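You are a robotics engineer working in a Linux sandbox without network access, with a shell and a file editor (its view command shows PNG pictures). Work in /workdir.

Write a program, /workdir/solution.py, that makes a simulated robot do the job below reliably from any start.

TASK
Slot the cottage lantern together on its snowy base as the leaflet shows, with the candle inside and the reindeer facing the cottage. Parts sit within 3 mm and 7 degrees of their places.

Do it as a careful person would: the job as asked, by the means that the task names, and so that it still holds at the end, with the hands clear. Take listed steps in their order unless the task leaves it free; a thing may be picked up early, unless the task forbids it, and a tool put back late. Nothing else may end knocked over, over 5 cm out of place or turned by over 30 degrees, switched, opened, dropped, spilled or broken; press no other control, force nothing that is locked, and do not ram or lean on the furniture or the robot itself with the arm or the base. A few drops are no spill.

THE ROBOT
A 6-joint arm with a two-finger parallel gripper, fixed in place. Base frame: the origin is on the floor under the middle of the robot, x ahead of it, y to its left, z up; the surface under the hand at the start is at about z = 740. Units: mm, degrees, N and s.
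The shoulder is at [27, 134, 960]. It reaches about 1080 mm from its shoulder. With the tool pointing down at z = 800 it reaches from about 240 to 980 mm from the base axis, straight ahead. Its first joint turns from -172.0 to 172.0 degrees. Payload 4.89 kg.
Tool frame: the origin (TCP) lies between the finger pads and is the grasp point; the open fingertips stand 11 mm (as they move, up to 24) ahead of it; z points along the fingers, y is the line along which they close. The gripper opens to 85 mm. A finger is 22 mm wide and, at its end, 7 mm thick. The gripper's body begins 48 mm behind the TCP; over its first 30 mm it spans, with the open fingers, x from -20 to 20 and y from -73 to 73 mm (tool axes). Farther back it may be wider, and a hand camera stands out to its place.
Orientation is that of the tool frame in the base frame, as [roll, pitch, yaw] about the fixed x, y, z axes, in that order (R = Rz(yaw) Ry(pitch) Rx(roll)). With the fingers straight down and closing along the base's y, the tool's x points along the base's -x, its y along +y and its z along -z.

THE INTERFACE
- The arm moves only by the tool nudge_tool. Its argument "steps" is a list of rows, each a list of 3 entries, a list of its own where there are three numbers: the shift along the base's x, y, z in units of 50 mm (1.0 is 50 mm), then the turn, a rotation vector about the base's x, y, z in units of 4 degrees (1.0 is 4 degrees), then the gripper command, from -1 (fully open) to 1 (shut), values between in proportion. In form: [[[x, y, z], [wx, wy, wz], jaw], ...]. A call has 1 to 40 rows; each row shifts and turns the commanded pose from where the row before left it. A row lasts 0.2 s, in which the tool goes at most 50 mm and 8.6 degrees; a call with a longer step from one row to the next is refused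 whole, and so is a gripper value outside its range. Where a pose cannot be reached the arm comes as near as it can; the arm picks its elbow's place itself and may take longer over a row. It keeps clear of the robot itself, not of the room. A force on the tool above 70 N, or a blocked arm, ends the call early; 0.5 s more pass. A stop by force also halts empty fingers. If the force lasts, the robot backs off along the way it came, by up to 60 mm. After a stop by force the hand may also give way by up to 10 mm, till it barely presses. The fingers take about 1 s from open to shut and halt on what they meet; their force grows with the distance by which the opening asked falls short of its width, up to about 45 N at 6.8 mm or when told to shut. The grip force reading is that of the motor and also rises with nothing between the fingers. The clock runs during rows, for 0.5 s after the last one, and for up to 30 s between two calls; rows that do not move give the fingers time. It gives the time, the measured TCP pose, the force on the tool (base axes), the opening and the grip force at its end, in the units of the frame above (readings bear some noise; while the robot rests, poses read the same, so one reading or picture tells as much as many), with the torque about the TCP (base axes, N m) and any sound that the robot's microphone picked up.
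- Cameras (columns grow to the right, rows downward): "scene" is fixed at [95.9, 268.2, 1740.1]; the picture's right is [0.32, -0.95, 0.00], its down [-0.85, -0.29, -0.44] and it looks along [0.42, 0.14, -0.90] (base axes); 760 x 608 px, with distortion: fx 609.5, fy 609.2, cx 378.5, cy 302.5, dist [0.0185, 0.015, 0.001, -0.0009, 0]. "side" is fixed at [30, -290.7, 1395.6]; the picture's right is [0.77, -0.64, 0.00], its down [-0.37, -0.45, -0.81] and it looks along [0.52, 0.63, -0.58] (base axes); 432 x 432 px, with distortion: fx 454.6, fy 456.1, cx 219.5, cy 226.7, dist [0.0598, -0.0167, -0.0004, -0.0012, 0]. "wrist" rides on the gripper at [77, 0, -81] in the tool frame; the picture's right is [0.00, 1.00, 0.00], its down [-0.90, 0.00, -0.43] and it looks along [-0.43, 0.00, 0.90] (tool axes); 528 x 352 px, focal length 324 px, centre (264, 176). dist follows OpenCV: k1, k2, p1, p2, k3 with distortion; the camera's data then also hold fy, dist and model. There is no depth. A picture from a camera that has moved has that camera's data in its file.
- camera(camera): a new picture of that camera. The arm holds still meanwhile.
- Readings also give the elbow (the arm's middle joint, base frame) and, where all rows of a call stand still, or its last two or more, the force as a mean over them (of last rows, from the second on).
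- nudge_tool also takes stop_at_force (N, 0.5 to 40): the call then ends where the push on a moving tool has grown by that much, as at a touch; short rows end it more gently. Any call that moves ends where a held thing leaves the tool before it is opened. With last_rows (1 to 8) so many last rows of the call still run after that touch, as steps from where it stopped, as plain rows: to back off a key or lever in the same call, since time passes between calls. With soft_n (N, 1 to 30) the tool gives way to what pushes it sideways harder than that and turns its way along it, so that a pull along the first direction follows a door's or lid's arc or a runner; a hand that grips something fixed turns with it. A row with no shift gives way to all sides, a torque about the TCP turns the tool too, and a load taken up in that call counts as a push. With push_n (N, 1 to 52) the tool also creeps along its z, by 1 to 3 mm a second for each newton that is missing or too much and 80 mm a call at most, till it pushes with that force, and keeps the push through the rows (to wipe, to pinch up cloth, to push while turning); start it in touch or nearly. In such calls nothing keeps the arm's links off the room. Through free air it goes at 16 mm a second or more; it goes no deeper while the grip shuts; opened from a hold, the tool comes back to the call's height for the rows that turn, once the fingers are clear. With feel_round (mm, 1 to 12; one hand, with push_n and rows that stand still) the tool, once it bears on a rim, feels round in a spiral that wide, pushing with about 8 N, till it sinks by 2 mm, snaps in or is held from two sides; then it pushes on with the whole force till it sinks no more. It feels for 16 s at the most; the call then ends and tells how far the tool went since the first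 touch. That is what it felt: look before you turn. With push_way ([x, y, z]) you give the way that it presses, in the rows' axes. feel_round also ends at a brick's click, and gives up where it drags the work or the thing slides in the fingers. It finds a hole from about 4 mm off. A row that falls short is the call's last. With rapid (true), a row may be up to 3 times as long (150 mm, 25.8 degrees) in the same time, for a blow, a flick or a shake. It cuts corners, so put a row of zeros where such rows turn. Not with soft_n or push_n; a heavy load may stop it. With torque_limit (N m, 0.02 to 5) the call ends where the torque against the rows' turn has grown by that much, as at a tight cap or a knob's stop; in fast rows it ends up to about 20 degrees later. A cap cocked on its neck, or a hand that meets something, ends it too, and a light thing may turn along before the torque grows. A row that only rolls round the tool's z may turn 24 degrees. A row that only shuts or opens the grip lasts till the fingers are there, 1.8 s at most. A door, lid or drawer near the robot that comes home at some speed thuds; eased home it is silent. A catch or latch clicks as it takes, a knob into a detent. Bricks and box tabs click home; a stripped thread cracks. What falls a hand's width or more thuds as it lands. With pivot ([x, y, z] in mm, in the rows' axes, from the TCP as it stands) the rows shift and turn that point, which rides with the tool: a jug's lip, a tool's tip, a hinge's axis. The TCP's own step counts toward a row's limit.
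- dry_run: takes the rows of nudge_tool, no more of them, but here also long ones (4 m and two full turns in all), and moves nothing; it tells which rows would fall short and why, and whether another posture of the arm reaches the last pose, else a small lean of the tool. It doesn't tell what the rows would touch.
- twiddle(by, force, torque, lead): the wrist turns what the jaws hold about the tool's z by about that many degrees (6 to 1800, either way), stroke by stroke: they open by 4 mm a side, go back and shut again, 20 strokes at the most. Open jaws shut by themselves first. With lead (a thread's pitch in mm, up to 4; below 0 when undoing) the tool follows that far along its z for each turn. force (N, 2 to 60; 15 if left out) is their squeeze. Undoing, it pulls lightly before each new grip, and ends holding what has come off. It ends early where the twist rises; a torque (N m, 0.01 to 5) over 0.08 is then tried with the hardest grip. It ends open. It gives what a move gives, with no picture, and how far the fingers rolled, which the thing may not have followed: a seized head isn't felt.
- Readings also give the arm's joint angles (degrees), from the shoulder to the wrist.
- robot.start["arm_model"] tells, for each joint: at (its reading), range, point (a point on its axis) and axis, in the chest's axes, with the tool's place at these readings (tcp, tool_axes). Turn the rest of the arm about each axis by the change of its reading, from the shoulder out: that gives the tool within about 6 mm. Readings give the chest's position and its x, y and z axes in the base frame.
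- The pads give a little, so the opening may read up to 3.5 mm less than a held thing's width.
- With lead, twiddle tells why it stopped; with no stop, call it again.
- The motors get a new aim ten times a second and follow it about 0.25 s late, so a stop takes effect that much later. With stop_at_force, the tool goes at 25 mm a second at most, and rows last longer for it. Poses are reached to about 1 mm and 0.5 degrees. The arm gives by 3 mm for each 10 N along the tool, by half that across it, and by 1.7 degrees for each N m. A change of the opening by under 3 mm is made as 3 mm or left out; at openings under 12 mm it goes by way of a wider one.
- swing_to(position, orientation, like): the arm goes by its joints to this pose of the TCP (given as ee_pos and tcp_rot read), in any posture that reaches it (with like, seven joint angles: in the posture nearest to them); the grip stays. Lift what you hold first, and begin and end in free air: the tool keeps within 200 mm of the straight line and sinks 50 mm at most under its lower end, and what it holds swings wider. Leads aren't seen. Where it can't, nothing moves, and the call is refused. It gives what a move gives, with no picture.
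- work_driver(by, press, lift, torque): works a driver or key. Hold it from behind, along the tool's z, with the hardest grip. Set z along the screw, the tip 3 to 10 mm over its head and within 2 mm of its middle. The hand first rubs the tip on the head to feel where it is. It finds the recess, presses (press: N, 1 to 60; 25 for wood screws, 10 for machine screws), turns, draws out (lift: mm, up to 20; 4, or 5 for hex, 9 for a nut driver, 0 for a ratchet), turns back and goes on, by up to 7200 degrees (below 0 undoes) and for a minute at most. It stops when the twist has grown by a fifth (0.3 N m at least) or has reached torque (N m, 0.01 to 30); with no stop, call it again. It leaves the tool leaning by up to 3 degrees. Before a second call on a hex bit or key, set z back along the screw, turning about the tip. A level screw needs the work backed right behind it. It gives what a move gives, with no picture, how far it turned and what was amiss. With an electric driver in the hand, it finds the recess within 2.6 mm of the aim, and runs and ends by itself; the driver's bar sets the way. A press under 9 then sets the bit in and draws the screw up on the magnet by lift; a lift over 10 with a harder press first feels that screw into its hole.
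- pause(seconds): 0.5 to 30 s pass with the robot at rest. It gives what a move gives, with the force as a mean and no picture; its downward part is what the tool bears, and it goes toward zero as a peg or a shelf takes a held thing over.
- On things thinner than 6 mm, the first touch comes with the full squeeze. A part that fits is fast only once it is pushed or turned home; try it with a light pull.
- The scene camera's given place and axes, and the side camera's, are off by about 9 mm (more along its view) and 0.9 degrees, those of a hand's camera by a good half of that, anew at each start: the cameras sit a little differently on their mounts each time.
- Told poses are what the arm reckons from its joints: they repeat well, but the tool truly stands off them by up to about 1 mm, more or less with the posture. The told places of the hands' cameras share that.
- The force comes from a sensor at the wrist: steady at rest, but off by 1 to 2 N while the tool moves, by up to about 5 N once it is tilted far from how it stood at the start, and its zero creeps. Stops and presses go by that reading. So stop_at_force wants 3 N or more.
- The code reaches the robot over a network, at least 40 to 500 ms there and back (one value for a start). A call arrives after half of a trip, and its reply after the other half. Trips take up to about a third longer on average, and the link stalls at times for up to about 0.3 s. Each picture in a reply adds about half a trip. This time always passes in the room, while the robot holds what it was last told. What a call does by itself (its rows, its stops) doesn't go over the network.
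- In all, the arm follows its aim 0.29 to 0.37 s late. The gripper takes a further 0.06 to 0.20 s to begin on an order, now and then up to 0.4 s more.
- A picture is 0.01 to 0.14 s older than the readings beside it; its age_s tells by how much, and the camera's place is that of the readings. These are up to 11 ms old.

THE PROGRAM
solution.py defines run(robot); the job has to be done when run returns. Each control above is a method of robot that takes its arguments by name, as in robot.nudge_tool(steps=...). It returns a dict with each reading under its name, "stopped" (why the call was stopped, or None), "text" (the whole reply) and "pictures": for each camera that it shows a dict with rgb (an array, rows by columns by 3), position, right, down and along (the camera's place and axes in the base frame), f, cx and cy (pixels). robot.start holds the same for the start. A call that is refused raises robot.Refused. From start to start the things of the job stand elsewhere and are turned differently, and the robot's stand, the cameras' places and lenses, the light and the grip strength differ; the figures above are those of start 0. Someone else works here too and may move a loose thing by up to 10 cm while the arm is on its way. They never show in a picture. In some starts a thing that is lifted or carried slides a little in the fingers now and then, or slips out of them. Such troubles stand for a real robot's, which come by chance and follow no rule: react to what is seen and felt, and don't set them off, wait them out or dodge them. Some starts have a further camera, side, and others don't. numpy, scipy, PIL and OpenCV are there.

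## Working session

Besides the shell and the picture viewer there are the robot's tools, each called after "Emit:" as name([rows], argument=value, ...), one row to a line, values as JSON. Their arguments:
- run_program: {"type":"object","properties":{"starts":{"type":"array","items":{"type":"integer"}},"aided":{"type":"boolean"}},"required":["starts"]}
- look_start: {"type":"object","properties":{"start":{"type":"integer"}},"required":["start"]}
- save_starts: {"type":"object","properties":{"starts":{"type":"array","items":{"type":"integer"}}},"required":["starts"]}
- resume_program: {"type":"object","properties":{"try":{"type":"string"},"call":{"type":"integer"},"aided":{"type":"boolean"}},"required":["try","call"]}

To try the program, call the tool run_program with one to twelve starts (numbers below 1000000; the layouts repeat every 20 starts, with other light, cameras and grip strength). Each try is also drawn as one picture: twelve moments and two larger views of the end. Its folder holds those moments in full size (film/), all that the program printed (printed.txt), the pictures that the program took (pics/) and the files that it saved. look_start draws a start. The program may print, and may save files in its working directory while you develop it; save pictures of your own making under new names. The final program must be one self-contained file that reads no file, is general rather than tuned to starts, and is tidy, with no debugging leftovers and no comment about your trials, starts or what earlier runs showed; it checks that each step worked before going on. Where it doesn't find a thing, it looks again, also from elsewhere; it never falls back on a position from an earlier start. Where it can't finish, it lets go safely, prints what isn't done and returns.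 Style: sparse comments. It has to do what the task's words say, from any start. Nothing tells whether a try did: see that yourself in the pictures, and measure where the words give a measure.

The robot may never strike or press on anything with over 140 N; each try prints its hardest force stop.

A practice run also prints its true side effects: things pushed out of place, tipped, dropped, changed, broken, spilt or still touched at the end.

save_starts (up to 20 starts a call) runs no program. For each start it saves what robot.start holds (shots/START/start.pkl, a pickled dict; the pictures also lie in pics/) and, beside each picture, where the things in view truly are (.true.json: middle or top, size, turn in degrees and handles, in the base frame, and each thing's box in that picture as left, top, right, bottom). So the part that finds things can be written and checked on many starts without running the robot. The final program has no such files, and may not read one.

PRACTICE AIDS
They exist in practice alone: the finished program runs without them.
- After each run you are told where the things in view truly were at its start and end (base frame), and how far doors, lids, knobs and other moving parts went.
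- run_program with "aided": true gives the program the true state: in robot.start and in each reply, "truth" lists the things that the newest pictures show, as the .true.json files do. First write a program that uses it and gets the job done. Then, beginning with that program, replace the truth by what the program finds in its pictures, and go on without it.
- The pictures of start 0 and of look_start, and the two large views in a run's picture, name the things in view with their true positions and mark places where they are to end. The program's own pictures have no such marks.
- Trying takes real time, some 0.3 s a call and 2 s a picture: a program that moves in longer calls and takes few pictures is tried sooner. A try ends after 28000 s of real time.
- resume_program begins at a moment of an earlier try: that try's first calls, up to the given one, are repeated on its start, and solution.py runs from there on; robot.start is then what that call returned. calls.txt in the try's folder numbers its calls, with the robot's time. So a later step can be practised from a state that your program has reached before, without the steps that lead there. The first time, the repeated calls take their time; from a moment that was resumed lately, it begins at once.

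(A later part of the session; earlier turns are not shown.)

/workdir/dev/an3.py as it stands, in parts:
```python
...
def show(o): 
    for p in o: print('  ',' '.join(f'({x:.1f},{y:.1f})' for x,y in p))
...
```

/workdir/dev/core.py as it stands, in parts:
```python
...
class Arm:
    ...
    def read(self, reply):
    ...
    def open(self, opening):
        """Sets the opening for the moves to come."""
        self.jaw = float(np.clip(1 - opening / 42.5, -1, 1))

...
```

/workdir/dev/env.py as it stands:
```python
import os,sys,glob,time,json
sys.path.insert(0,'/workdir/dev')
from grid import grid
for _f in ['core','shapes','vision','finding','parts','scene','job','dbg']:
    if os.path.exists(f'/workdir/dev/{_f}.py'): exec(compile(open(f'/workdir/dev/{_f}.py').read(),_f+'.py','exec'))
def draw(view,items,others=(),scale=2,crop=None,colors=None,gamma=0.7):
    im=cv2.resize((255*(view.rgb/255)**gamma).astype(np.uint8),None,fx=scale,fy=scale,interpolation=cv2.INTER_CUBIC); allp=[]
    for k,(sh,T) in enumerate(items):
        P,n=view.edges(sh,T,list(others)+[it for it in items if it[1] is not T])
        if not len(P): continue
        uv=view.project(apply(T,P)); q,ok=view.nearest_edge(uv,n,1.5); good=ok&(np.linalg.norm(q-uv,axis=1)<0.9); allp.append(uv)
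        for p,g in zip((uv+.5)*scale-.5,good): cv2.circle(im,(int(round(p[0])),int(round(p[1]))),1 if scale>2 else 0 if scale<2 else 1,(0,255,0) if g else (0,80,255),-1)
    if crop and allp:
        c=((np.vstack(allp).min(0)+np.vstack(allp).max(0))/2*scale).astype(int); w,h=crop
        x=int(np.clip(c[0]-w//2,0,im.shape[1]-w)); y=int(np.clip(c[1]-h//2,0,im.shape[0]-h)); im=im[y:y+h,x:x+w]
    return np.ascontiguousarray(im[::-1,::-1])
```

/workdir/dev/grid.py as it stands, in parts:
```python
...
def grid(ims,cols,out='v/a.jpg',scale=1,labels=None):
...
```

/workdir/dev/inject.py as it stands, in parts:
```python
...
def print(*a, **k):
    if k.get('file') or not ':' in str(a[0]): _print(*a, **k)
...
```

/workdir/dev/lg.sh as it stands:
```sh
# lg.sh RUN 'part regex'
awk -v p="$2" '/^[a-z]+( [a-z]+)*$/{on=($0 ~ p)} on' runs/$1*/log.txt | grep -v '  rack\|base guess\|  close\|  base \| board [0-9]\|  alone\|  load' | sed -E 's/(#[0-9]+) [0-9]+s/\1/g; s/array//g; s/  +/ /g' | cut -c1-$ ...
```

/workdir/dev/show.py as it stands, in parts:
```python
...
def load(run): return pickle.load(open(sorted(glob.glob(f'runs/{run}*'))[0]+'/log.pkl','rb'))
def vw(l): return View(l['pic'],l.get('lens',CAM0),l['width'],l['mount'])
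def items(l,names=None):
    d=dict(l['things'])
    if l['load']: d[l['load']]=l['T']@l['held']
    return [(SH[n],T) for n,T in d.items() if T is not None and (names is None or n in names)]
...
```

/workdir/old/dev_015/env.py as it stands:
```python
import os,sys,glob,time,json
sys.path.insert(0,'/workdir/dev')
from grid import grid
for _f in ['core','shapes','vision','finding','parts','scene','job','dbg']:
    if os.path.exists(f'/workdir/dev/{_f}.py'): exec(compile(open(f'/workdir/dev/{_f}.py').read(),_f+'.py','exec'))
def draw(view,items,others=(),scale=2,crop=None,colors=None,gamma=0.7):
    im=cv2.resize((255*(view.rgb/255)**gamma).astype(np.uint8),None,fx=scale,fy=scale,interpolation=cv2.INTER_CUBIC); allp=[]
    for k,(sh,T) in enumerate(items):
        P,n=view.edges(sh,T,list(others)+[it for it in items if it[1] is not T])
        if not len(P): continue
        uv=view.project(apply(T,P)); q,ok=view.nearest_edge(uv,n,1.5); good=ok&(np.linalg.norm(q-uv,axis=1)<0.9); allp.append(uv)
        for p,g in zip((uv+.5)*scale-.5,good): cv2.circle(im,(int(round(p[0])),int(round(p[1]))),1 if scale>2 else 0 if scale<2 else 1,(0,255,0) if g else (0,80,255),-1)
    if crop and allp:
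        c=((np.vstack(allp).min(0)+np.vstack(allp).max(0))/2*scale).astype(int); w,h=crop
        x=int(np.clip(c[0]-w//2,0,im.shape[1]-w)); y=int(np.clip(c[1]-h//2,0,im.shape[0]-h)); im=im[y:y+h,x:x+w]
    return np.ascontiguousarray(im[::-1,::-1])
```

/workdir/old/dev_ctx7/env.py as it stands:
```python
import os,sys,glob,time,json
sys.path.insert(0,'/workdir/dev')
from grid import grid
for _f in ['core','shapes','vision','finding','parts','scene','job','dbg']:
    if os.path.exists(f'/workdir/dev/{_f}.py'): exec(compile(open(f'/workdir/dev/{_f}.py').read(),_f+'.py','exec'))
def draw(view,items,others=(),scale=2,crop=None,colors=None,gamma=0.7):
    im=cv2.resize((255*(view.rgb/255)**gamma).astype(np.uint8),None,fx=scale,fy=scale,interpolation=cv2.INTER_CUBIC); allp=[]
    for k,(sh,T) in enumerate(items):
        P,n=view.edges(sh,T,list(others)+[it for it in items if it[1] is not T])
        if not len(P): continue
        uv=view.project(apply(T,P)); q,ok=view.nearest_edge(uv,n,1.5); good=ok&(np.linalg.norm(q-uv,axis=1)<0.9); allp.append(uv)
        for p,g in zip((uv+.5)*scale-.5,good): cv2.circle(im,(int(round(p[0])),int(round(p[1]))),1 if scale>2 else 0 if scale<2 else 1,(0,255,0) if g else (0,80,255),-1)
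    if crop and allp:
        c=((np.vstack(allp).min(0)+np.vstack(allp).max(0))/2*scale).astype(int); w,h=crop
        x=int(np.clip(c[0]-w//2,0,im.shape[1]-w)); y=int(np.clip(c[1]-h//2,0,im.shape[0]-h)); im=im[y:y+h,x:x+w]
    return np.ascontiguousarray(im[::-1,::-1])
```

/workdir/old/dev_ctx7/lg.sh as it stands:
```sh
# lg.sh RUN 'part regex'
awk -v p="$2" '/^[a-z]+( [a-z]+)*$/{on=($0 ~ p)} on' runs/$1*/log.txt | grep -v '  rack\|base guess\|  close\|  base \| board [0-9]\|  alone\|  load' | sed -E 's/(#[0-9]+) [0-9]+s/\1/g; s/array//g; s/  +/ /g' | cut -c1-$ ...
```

```bash
cd /workdir; grep -n "wall board" runs/021_start7/log.txt | cut -c1-170; OMP_NUM_THREADS=1 python3 dev/show.py 021_start7 "[60,62,65,68,69,70]" fit; cp v/a.jpg v/b.jpg;  OMP_NUM_THREADS=1 python3 dev/show.py 021_start2 "[47,49,58,61,62,89]" raw
```

```text
5:  rack wall board [692.4 -93.4  91.6] [np.float64(0.33), np.float64(0.3), np.float64(0.22), np.float64(0.3)]
6:  rack wall board [692.4 -93.4 -88.4] [np.float64(0.24), np.float64(0.16), np.float64(0.24), np.float64(0.24)]
7:  rack wall board [691.7 545.   98. ] [np.float64(0.2), np.float64(0.28), np.float64(0.31), np.float64(0.25)]
8:  rack wall board [691.7 545.  -82. ] [np.float64(0.8), np.float64(0.87), np.float64(0.75), np.float64(0.82)]
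122:  wall board 0.2 120 [-0.3  0.9 -0.   0.  -0.  -0.7]
123:TROUBLE left wall the wall board isn't where it was
128:  wall board 0.16 122 [-1.9  0.6 -0.   0.  -0.  -0.3]
129:TROUBLE left wall the wall board isn't where it was
134:  wall board 0.19 129 [-2.3  1.2 -0.  -0.  -0.  -0.7]
135:TROUBLE left wall the wall board isn't where it was
140:  wall board 0.17 128 [-2.4  1.4 -0.  -0.  -0.  -0.9]
141:TROUBLE left wall the wall board isn't where it was
147:  wall board 0.18 118 [ 0.2  0.9  0.   0.  -0.  -0.4]
```

View /workdir/v/b.jpg

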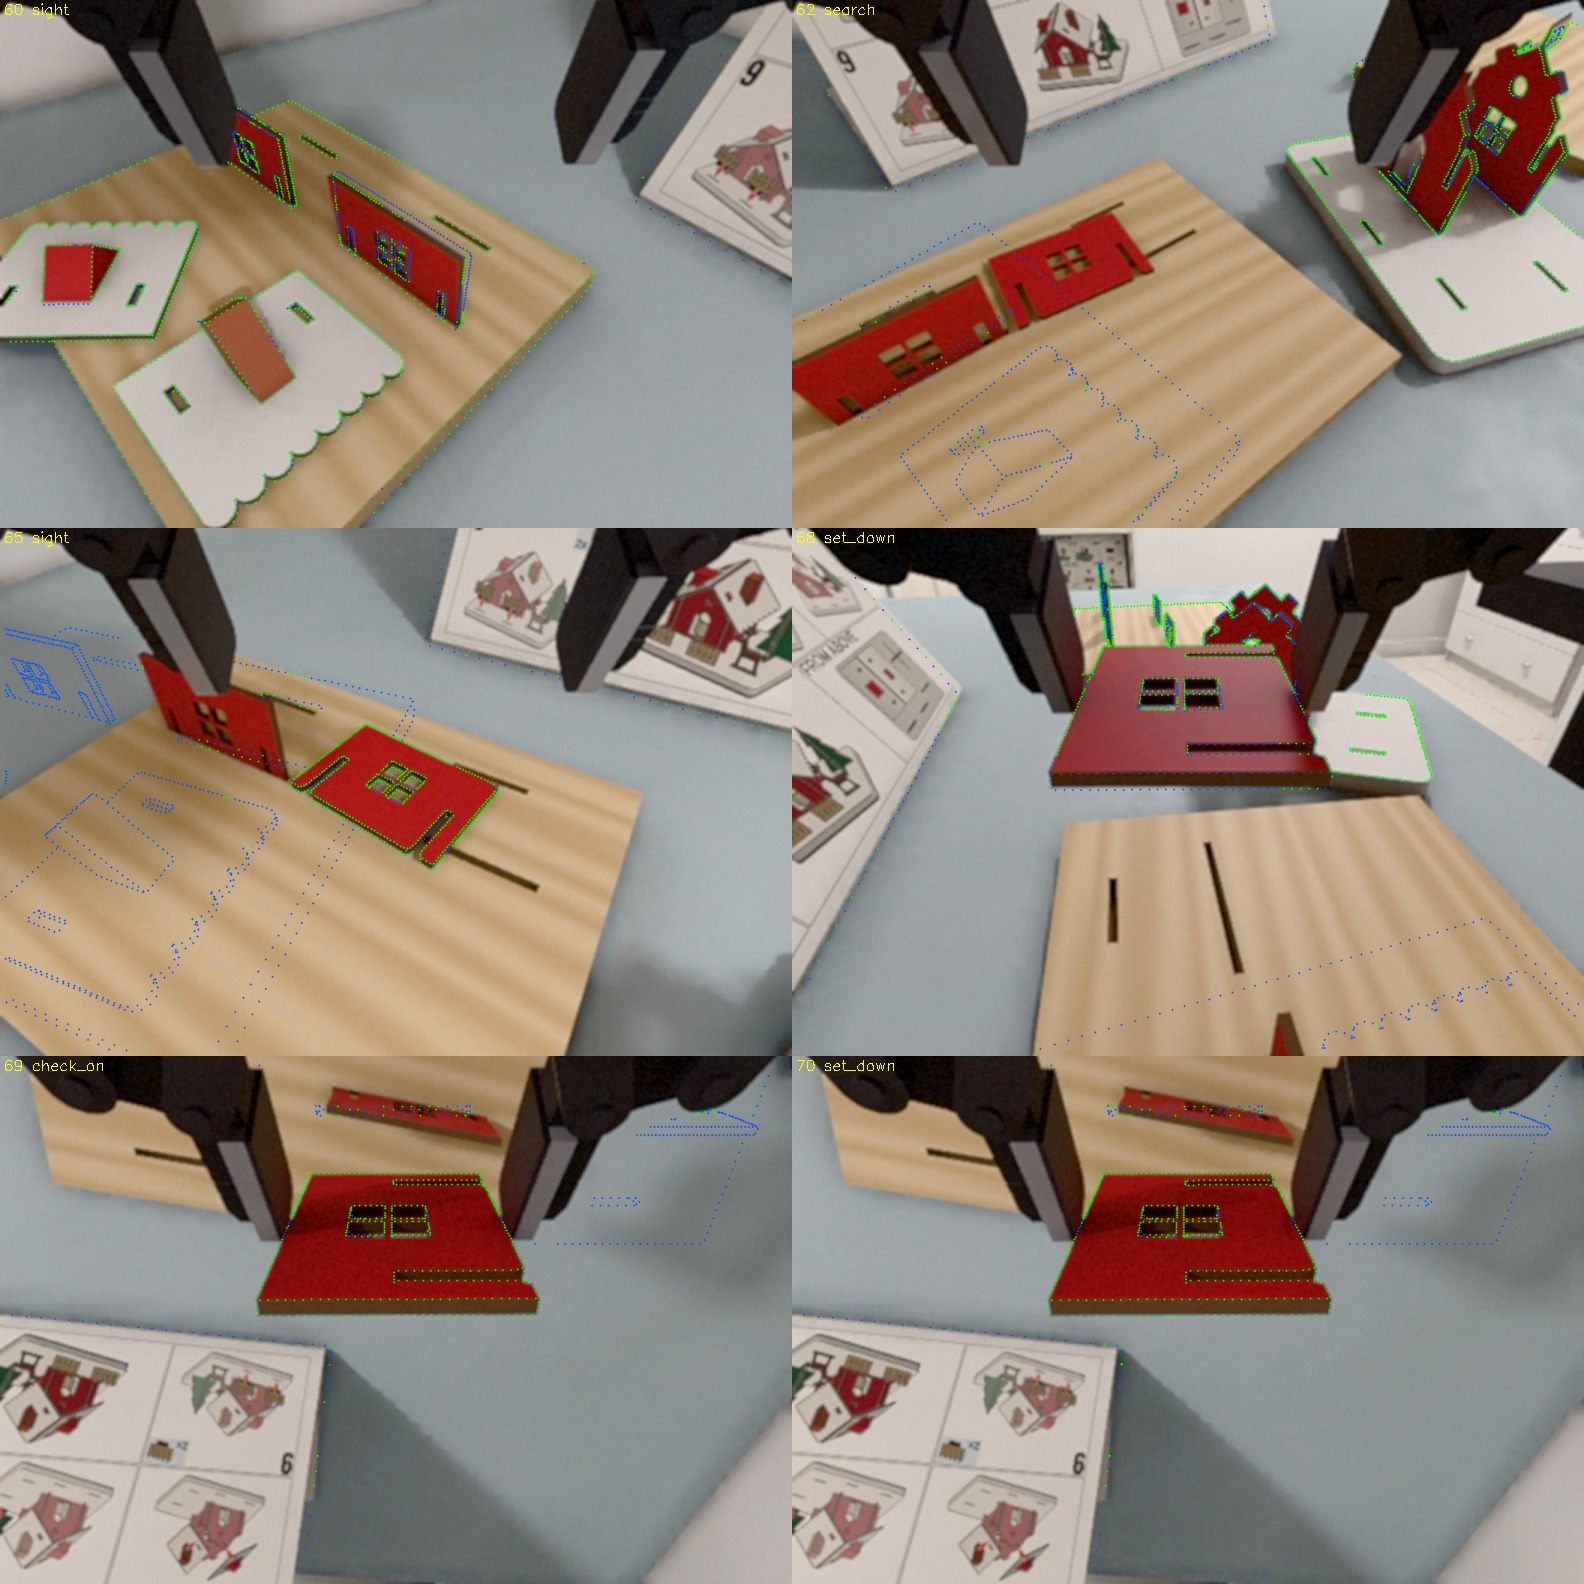

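View /workdir/v/a.jpg

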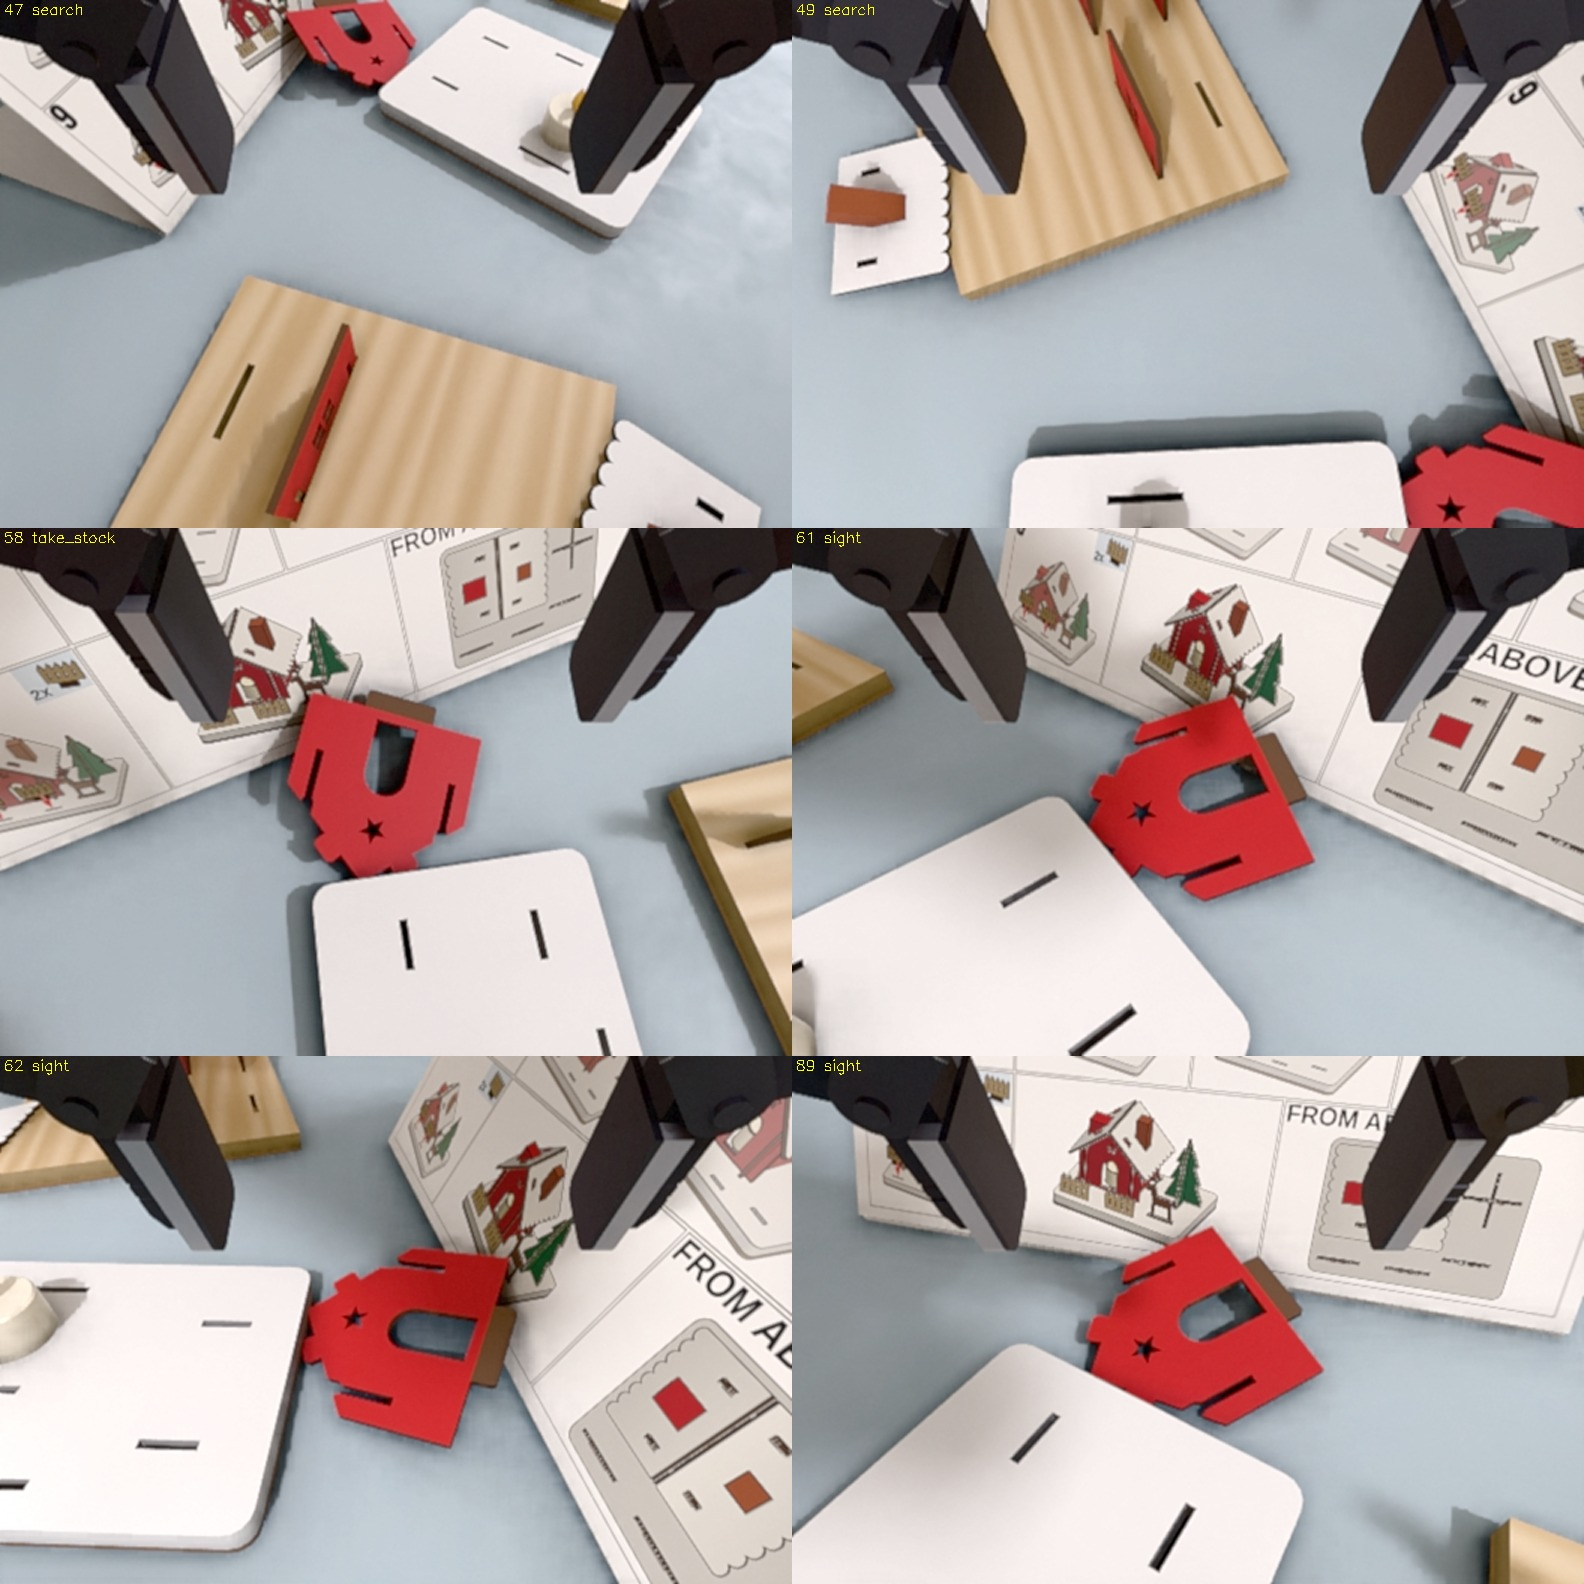

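```bash
cd /workdir; cat > /tmp/v1.py <<'E'
exec(open('/workdir/dev/show.py').read())
L=load('021_start7')
for i in range(55,70):
    l=L[i]; print(i,l['tag'],round(l['clock']),[(t['name'][:9],t['centre']) for t in l['truth'] if any(k in t['name'] for k in('board','roof','side wall'))])
E
OMP_NUM_THREADS=1 python3 /tmp/v1.py; ls runs/021_start7 runs/021_start7/film; grep -n "" runs/021_start7/calls.txt | sed -n '255,290p' | cut -c1-200
```

```text
55 sight 514 [('side wall', [712.0, 613.0, 772.0]), ('side wall', [728.0, 484.0, 773.0]), ('dormer ro', [603.0, 583.0, 766.0]), ('chimney r', [649.0, 472.0, 772.0]), ('wall boar', [692.0, 545.0, 747.0])]
56 pick 519 [('side wall', [712.0, 613.0, 772.0]), ('side wall', [728.0, 484.0, 773.0]), ('dormer ro', [603.0, 583.0, 766.0]), ('chimney r', [649.0, 472.0, 772.0]), ('wall boar', [692.0, 545.0, 747.0])]
57 check_on 537 [('side wall', [712.0, 613.0, 772.0]), ('side wall', [728.0, 484.0, 773.0]), ('dormer ro', [603.0, 583.0, 766.0]), ('chimney r', [649.0, 472.0, 772.0]), ('garden bo', [692.0, -93.0, 747.0])]
58 check_on 542 [('side wall', [712.0, 613.0, 772.0]), ('side wall', [728.0, 484.0, 773.0]), ('dormer ro', [603.0, 583.0, 766.0]), ('chimney r', [649.0, 472.0, 772.0]), ('garden bo', [692.0, -93.0, 747.0])]
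59 sight 559 [('side wall', [712.0, 613.0, 772.0]), ('side wall', [728.0, 484.0, 773.0]), ('dormer ro', [603.0, 583.0, 766.0]), ('chimney r', [649.0, 472.0, 772.0]), ('garden bo', [692.0, -93.0, 747.0])]
60 sight 564 [('side wall', [712.0, 613.0, 772.0]), ('side wall', [728.0, 484.0, 773.0]), ('dormer ro', [603.0, 583.0, 766.0]), ('chimney r', [649.0, 472.0, 772.0]), ('wall boar', [692.0, 545.0, 747.0])]
61 pick 570 [('side wall', [712.0, 613.0, 772.0]), ('side wall', [728.0, 484.0, 773.0]), ('dormer ro', [603.0, 583.0, 766.0]), ('chimney r', [649.0, 472.0, 772.0]), ('wall boar', [692.0, 545.0, 747.0])]
62 search 588 [('side wall', [727.0, 494.0, 772.0]), ('side wall', [743.0, 400.0, 757.0]), ('dormer ro', [591.0, 742.0, 751.0]), ('chimney r', [645.0, 719.0, 761.0]), ('wall boar', [694.0, 430.0, 747.0])]
63 search 594 [('side wall', [727.0, 494.0, 772.0]), ('side wall', [743.0, 400.0, 757.0]), ('dormer ro', [591.0, 742.0, 751.0]), ('chimney r', [645.0, 719.0, 761.0]), ('wall boar', [694.0, 430.0, 747.0]), ('garden bo', [692.0, -93.0, 747.0])]
64 search 598 [('side wall', [727.0, 494.0, 772.0]), ('side wall', [743.0, 400.0, 757.0]), ('dormer ro', [591.0, 742.0, 751.0]), ('chimney r', [645.0, 719.0, 761.0]), ('wall boar', [694.0, 430.0, 747.0]), ('garden bo', [692.0, -93.0, 747.0])]
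65 sight 615 [('side wall', [727.0, 494.0, 772.0]), ('side wall', [743.0, 400.0, 757.0]), ('dormer ro', [591.0, 742.0, 751.0]), ('chimney r', [645.0, 719.0, 761.0]), ('wall boar', [694.0, 430.0, 747.0])]
66 sight 619 [('side wall', [727.0, 494.0, 772.0]), ('side wall', [743.0, 400.0, 757.0]), ('dormer ro', [591.0, 742.0, 751.0]), ('chimney r', [645.0, 719.0, 761.0]), ('wall boar', [694.0, 430.0, 747.0])]
67 pick 636 [('side wall', [727.0, 494.0, 772.0]), ('side wall', [743.0, 400.0, 757.0]), ('dormer ro', [591.0, 742.0, 751.0]), ('chimney r', [645.0, 719.0, 761.0]), ('wall boar', [694.0, 430.0, 747.0])]
68 set_down 648 [('side wall', [727.0, 494.0, 772.0]), ('side wall', [743.0, 399.0, 875.0]), ('dormer ro', [591.0, 742.0, 751.0]), ('chimney r', [645.0, 719.0, 761.0]), ('wall boar', [694.0, 430.0, 747.0])]
69 check_on 661 [('side wall', [727.0, 494.0, 772.0]), ('side wall', [731.0, 485.0, 913.0]), ('dormer ro', [591.0, 742.0, 751.0]), ('chimney r', [645.0, 719.0, 761.0]), ('wall boar', [694.0, 430.0, 747.0])]
runs/021_start7:
calls.txt
film
film.png
log.pkl
log.txt
pics
printed.txt
solution.py

runs/021_start7/film:
00_0s.png
01_29s.png
02_51s.png
03_109s.png
04_164s.png
05_199s.png
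06_251s.png
07_307s.png
08_393s.png
09_489s.png
10_573s.png
11_679s.png
255:255 537.6 s camera
256:256 539.9 s nudge_tool
257:257 542.4 s nudge_tool
258:258 542.5 s camera
259:259 544.0 s nudge_tool
260:260 548.8 s nudge_tool
261:261 549.8 s nudge_tool
262:262 550.9 s nudge_tool
263:263 552.8 s nudge_tool
264:264 553.0 s dry_run
265:265 559.0 s nudge_tool
266:266 559.1 s camera
267:267 559.7 s dry_run
268:268 563.0 s nudge_tool
269:269 564.1 s nudge_tool
270:270 564.2 s camera
271:271 564.8 s dry_run
272:272 570.3 s nudge_tool
273:273 570.5 s camera
274:274 573.4 s nudge_tool
275:275 575.0 s nudge_tool
276:276 577.5 s nudge_tool
277:277 578.6 s nudge_tool
278:278 580.1 s nudge_tool
279:279 581.4 s nudge_tool
280:280 582.8 s nudge_tool
281:281 583.9 s nudge_tool
282:282 584.0 s dry_run
283:283 588.5 s nudge_tool
284:284 588.6 s camera
285:285 588.8 s dry_run
286:286 592.4 s nudge_tool
287:287 593.5 s nudge_tool
288:288 593.6 s camera
289:289 593.8 s dry_run
290:290 597.5 s nudge_tool
```

```bash
cd /workdir; OMP_NUM_THREADS=1 python3 dev/show.py 021_start7 "[60,61,63,64]" raw; grep -n "side effects\|moved" runs/021_start7/printed.txt; sed -n '108,118p' runs/021_start7/log.txt | cut -c1-200; python3 - <<'E'
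import pickle,glob,numpy as np
# all logs: board/base moves from truth
for d in sorted(glob.glob('/workdir/runs/0[12]*')):
    try: L=pickle.load(open(d+'/log.pkl','rb'))
    except Exception as e: continue
    last={}
    for i,l in enumerate(L):
        for t in l.get('truth') or []:
            if 'board' in t['name'] or 'base' in t['name'] or 'leaflet' in t['name']:
                c=np.array(t['centre'])
                if t['name'] in last and np.linalg.norm(c-last[t['name']])>4: print(d[14:],i,l['tag'],round(l['clock']),t['name'],c-last[t['name']],len(l.get('placed',[])))
                last[t['name']]=c
E
```

```text
INJECT left wall 7 25
TROUBLE left wall it slipped out of the fingers
#62 588s #63 594s #64 598s   spot [729.  351.  748.4] left wall 0.90/1174
  found left wall [714.7 405.4 757.5  73.3  62.7  62.4] 90 ('err', array([0.6, 0.8, 0.5]), 90)
#65 615s   sight 0.87 476 [-0.2  0.5 -0.4 -0.2 -0.2 -0.2]
#66 619s   sight 0.86 916 [ 0.1 -0.4  0.3 -0.1  0.1  0.1]
#67 636s   alone 0.9
  near [ 0.  -0.   0.   0.2  0.1  0.2] tilt 30 grip 58.6 True [ 9.4 21.  29.3]
  pinch False [ 0.  -0.6  1.5] [-0.4  0.  -2.7] [ 0.   0.  -2.2]
  grip 58.9 force [-0.9 -1.4  6.5] err [ 0.2  0.3  0.7 -0.1 -0.3 -0.1]
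  out [-0.  0. 16.]
021_start7 62 search 588 wall board [   2. -115.    0.] 3
```

View /workdir/v/a.jpg

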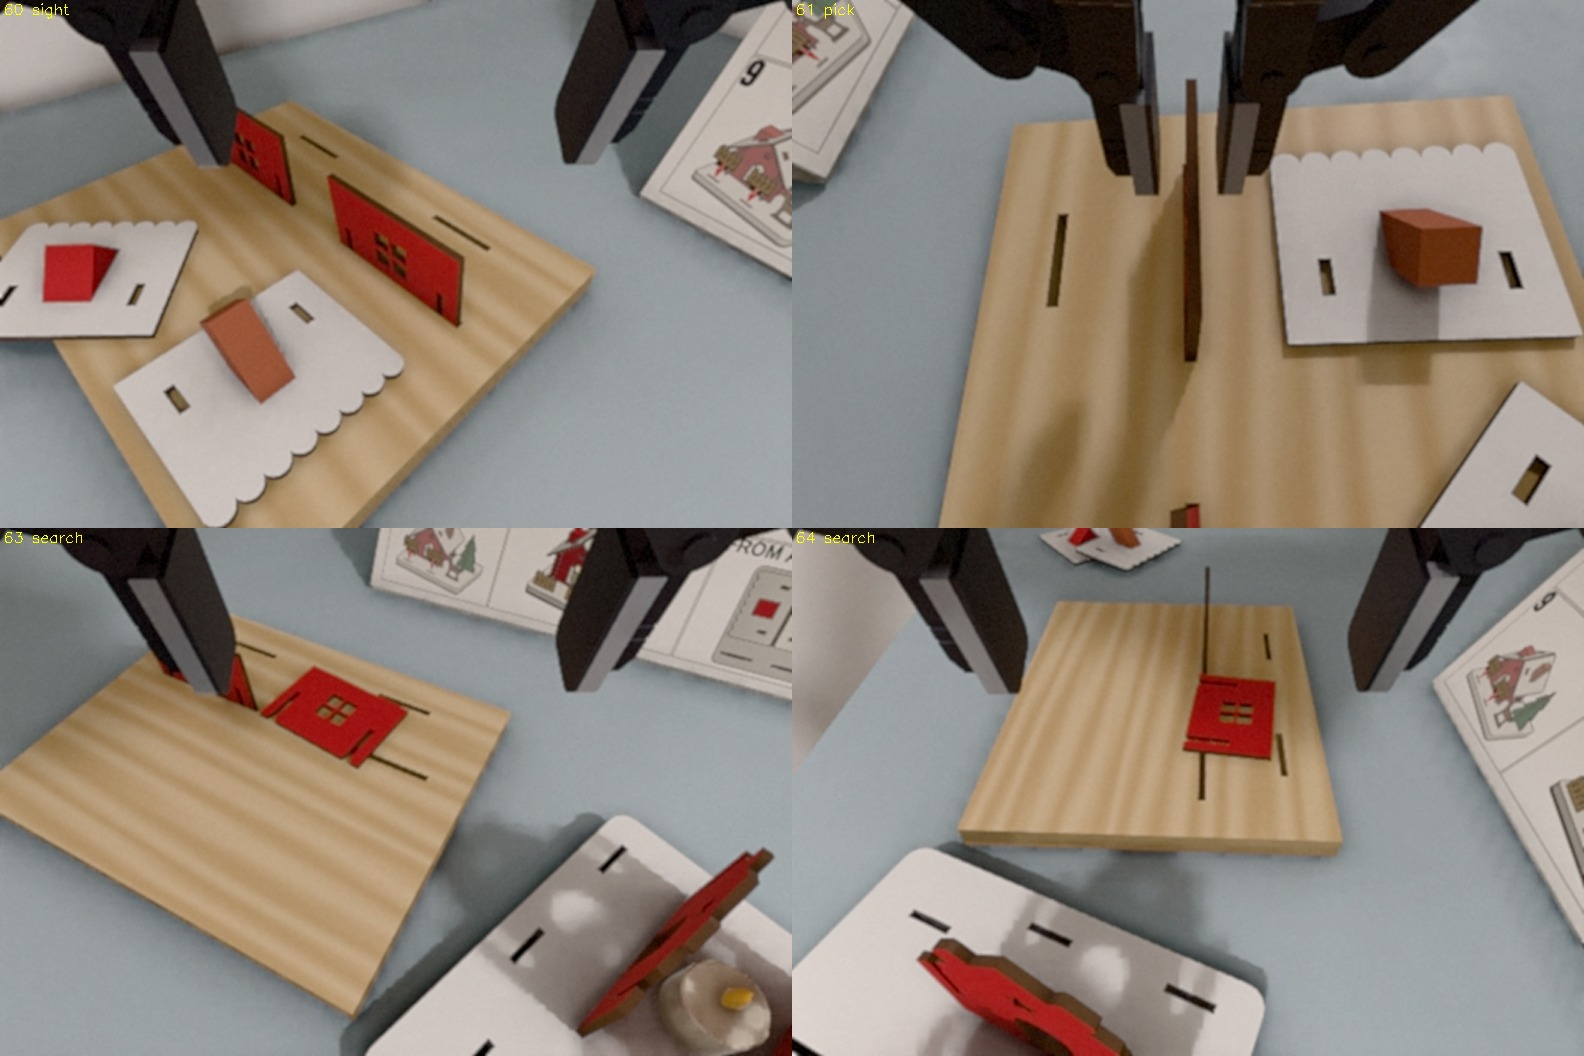

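```bash
cd /workdir; bash dev/lg.sh 021_start6 'left fence' 130 | head -70; echo ------; bash dev/lg.sh 021_start10 'pointed' 130 | head -70
```

```text
left fence
#206 sight 0.84 283 [ 0.8 0.8 -0. -0.4 0.1 -0.4]
 near [-0.2 -0.5 0.2 -0.6 0.1 0.1] tilt 15 grip 47 False [ 0. 2.5 30.3]
 grip 46.8 force [ 0.3 -0.2 0.6] err [ 0.4 1.1 -0.5 0.1 -0. 0.3]
 out [ 0. -0. 16.]
INJECT left fence 18 28
TROUBLE left fence it slipped out of the fingers
#208 #209 #210 spot [630. 144. 748.2] left fence 0.00/0
 spot [567. 243. 748.2] left fence 0.49/41
 spot [639. 327. 748.2] left fence 0.00/0
 spot [688.2 247.5 748.2] left fence 0.73/11
 spot [688.2 247.5 793.2] left fence 1.00/28
 spot [688.2 247.5 833.2] left fence 0.33/283
#219 #220 #221 spot [846. 171. 748.2] left fence 0.85/669
 found left fence [ 843.7 162.3 763.8 -126.9 -1. -126.6] 90 ('err', ([0.9, 1.5, 0.8]), 90)
#222 sight 0.9 263 [-0.4 -0.4 0.4 -0.3 0.2 -0.1]
#223 sight 0.88 541 [ 0.3 0.5 -0.7 1. -0.1 -0.1]
 near [ 0. -0.1 0. -0.6 0. 0.1] tilt 0 grip 4 False [15.9 0. 9.2]
 grip 4.1 force [ 0.3 -0.6 0.2] err [-0.4 0. -0. -0.2 0.1 -0. ]
 out [-0. 0. 16.]
#225 rest 1 True (([727. , 555. , 768.2, 71.8, -67.7, 71.8]), 0)
 seat (0, 0) [21.3 -0.5 -0.3 -0.4 -0.1 0.1] -> [11.3 -0.8 -0.4 -0.4 -0.1 0.1] F [-0.2 -0.9 0.7] True
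 seat (0, 4) [27.3 3.5 -0.4 -0.3 -0.1 0.1] -> [11.2 3.6 -0.2 -0.4 -0.1 0.1] F [ 0. -0.8 0.6] True
 seat (0, 0) [27.7 0.2 -0.4 -0.4 -0.1 0.1] -> [11.1 -0.1 -0.3 -0.4 -0.1 0.1] F [-0.4 -0.7 1. ] True
 seat (0, 0.8) [27.9 0.6 -0.3 -0.4 -0.1 0.1] -> [-0.4 0.2 -0.3 -0.3 -0.3 0.1] F [-1.6 -2. 8. ] False
#228 sight 0.91 212 [-1.1 -0.8 -1.3 -0.9 -0.5 -0.4]
#229 sight 0.87 422 [ 0.2 0.7 0.5 0.8 -0.5 0.2]
 near [ 0.1 -0.1 -0. -0.3 0.1 0.4] tilt 31 grip 4 False [27.9 0. 25.2]
 grip 4.1 force [1.3 0.7 1.2] err [-0.2 0.4 0.1 0.3 0. 0.1]
 out [-0.1 -0. 16. ]
#231 rest 1 True (([710.1, 93.9, 754.9, -0.1, -0.1, -84.3]), 60)
 seat (0, 0) [-0. -0.2 21.1 0. 0.1 0.1] -> [-0.1 0.1 -0. 0.1 0.5 -0. ] F [3.4 1.6 1.7] True
#234 sight 0.84 289 [-0.2 -0.1 0.2 -0.7 -0. -0.4]
 near [ 0.1 -0.2 0.1 0.8 0.1 0.1] tilt 16 grip 47 False [ 0. 2.5 30.3]
 grip 46.8 force [ 0.2 -0.6 0.6] err [ 0.7 -0.3 -0.3 0.1 -0. 0.2]
 out [-0. 0. 16.]
TROUBLE left fence the base isn't where it was
 rest 16 True (([676.9, 537.4, 755.2, 0.1, 0. , -86.6]), 15)
TROUBLE left fence it slipped out of the fingers
#239 #240 #241 spot [636. 321. 748.2] left fence 0.28/523
 spot [678. 525. 748.2] left fence 0.37/484
 spot [689.5 424.2 748.2] left fence 0.00/0
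 spot [689.5 424.2 793.2] left fence 0.00/0
 spot [689.5 424.2 833.2] left fence 0.00/0
#250 #251 #252 spot [819. 354. 748.2] left fence 0.89/804
 found left fence [ 830.8 369.1 742.1 -3.4 -126.3 125.8] 90 ('err', ([0.3, 2. , 0.1]), 90)
#253 sight 0.84 311 [ 1. -1.3 0.3 0.2 -0.1 -1.3]
#254 sight 0.86 590 [-0.4 0.8 -0.1 -0.2 0. 0.9]
 near [ 0.2 -0.2 0.1 0. -0. -0.1] tilt 0 grip 40.3 True [ 0. 21.4 9.2]
 pinch False [ 0.1 -0.4 2.3] [ 0.2 -0.2 -2.1] [ 0. 0. -2.2]
 grip 40.1 force [-1. -0.8 4.8] err [-0.1 -0.6 0.9 0.2 -0.2 -0.1]
 out [-0. -0.1 16. ]
TROUBLE left fence it slipped out of the fingers
#256 #257 #258 spot [837. 324. 748.2] left fence 0.86/766
 found left fence [833.4 329.9 741.9 -57.4 84.2 -84.6] 89 ('err', ([ 0.9, 1.6, -0. ]), 90)
#259 sight 0.73 300 [-0.3 1.4 0.7 0.2 -0.1 1.2]
#260 sight 0.83 572 [ 0.6 -2.3 -0.6 -0.5 0.2 -1.3]
 nudge [-0.5 -0.9 0. ] 40 [-26.4 -44.7 0.2] False
#261 sight 0.27 303 [-5.2 -4. 6.2 -2.1 -0.5 -2.7]
#262 sight 0.28 572 [-6.1 -8.9 4.1 3.2 3.5 -2.5]
#263 #264 #265 spot [834. 315. 748.2] left fence 0.91/727
 found left fence [830.6 321.4 742.4 -57.8 84. -84.6] 90 ('err', ([1.2, 1.1, 0.5]), 90)
#266 sight 0.75 308 [-0.1 0.3 -0.2 -0.3 -0.1 0.2]
#267 sight 0.75 602 [ 0.2 -0.7 -0.1 -0.4 0. -0.2]
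 nudge [-0.5 -0.9 0. ] 20 [-25.1 -44.1 0.7] False
#268 sight 0.78 302 [-9.5 0.1 3.4 1. -1. -0.3]
#269 sight 0.8 576 [-0.4 0.6 0.2 -0.7 -0.3 0.5]
 near [ 0. -0.2 0.3 -0.4 -0.1 -0. ] tilt 0 grip 40.3 True [ 0. 21.4 9.2]
 pinch False [-0.2 -0.7 2.2] [ 0.2 0. -1.7] [ 0. 0. -2.2]
 grip 40.1 force [-0.4 -0.6 4.2] err [-0.3 -0.1 0.5 0.1 0.1 0.3]
------
pointed fir half
#90 sight 0.91 218 [-0. -0.2 0.2 -0.5 -0.1 -0.1]
 near [-0. 0.1 0.2 0.3 0.1 -0.2] tilt 0 grip 4 False [18. 0. 66.4]
 grip 3.8 force [ 0.7 -0.3 0. ] err [-0.1 0.8 -0.4 0.3 -0.1 -0.3]
 out [ 0. -0. 16.]
INJECT pointed fir half 35 58
TROUBLE pointed fir half it slipped out of the fingers
#92 #93 #94 spot [609. 195. 747.7] pointed fir half 0.93/518
 found pointed fir half [ 639.3 184.7 741.9 43.9 -74.4 -100.1] 73 ('err', ([-0.2, 0.1, 0.1]), 73)
 sight 0.96 291 [ 0.4 0.6 0.3 -0.2 0.1 0.3]
 sight 0.94 574 [-0.3 -0.4 0.1 0. 0. -0.1]
 near [-0. -0.1 -0.2 0.1 -0. -0.2] tilt 23 grip 46 True [ 0. 22.5 35.9]
 missed False 53.1 [ -0.1 -0.2 -23.5 0.1 -0.3 -0.1]
TROUBLE pointed fir half the fingers didn't get hold of it
 sight 0.97 280 [ 0.6 0.1 0.1 -0.1 0.1 0.1]
 sight 0.95 563 [-0.5 -0.4 -0.1 0.3 -0.2 -0. ]
 near [-0. -0. 0.1 0.1 -0.1 0. ] tilt 24 grip 46 True [ 0. -22.5 35.9]
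 missed False 53.1 [ -0. 0.6 -24.3 0.2 -0.2 -0.1]
TROUBLE pointed fir half the fingers didn't get hold of it
 sight 0.97 276 [-0.5 -0.5 0.2 0.2 -0.1 -0. ]
 sight 0.91 597 [ 0.6 0.5 -0.3 -0. -0. -0.3]
 near [-0. -0. -0. -0. 0. -0.1] tilt 23 grip 46 True [ 0. 18.7 36.6]
 missed False 53.1 [ 0.4 -0. -28.2 -0.1 -0.1 -0.1]
TROUBLE pointed fir half the fingers didn't get hold of it
 sight 0.96 276 [ 0.7 0.8 0.2 -0.1 0. 0.4]
 sight 0.93 559 [-0.9 -0.7 -0.3 0.3 -0.2 -0.1]
 near [ 0.1 0.1 0.2 -0.2 0.1 0.1] tilt 24 grip 46 True [ 0. 22.5 35.9]
 missed False 53.1 [ 0.8 -0.7 -24.1 -0.2 0. 0.1]
TROUBLE pointed fir half the fingers didn't get hold of it
FAILED pointed fir half
```

```bash
cd /workdir; grep -n -A3 -B3 "base isn't where" runs/021_start6/log.txt | cut -c1-160; cat > /tmp/v1.py <<'E'
exec(open('/workdir/dev/show.py').read())
ims=[];labs=[]
for run,idx in (('021_start6',[236,237,253]),('021_start10',[92,95,96,97])):
    L=load(run)
    for i in idx:
        l=L[i]; ims.append(cv2.resize(draw(vw(l),items(l)),None,fx=.6,fy=.6,interpolation=cv2.INTER_AREA)); labs.append(f"{run} {i} {l['tag']}")
grid(ims,3,labels=labs)
E
OMP_NUM_THREADS=1 python3 /tmp/v1.py
```

```text
426-  base 0.97 207 [ 0.3 -0.6 -0.4 -0.   0.  -0. ]
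427-#237 2268s   load 0.72 328 [-0.  -0.  -0.  -0.   0.1 -0. ]
428-  base 0.55 33 [ 0.4  0.8 -0.   0.  -0.  -0. ]
429:TROUBLE left fence the base isn't where it was
430-#238 2270s   load 0.78 326 [ 0.   0.   0.   0.  -0.1 -0. ]
431-  rest 16 True (array([676.9, 537.4, 755.2,   0.1,   0. , -86.6]), 15)
432-TROUBLE left fence it slipped out of the fingers
```

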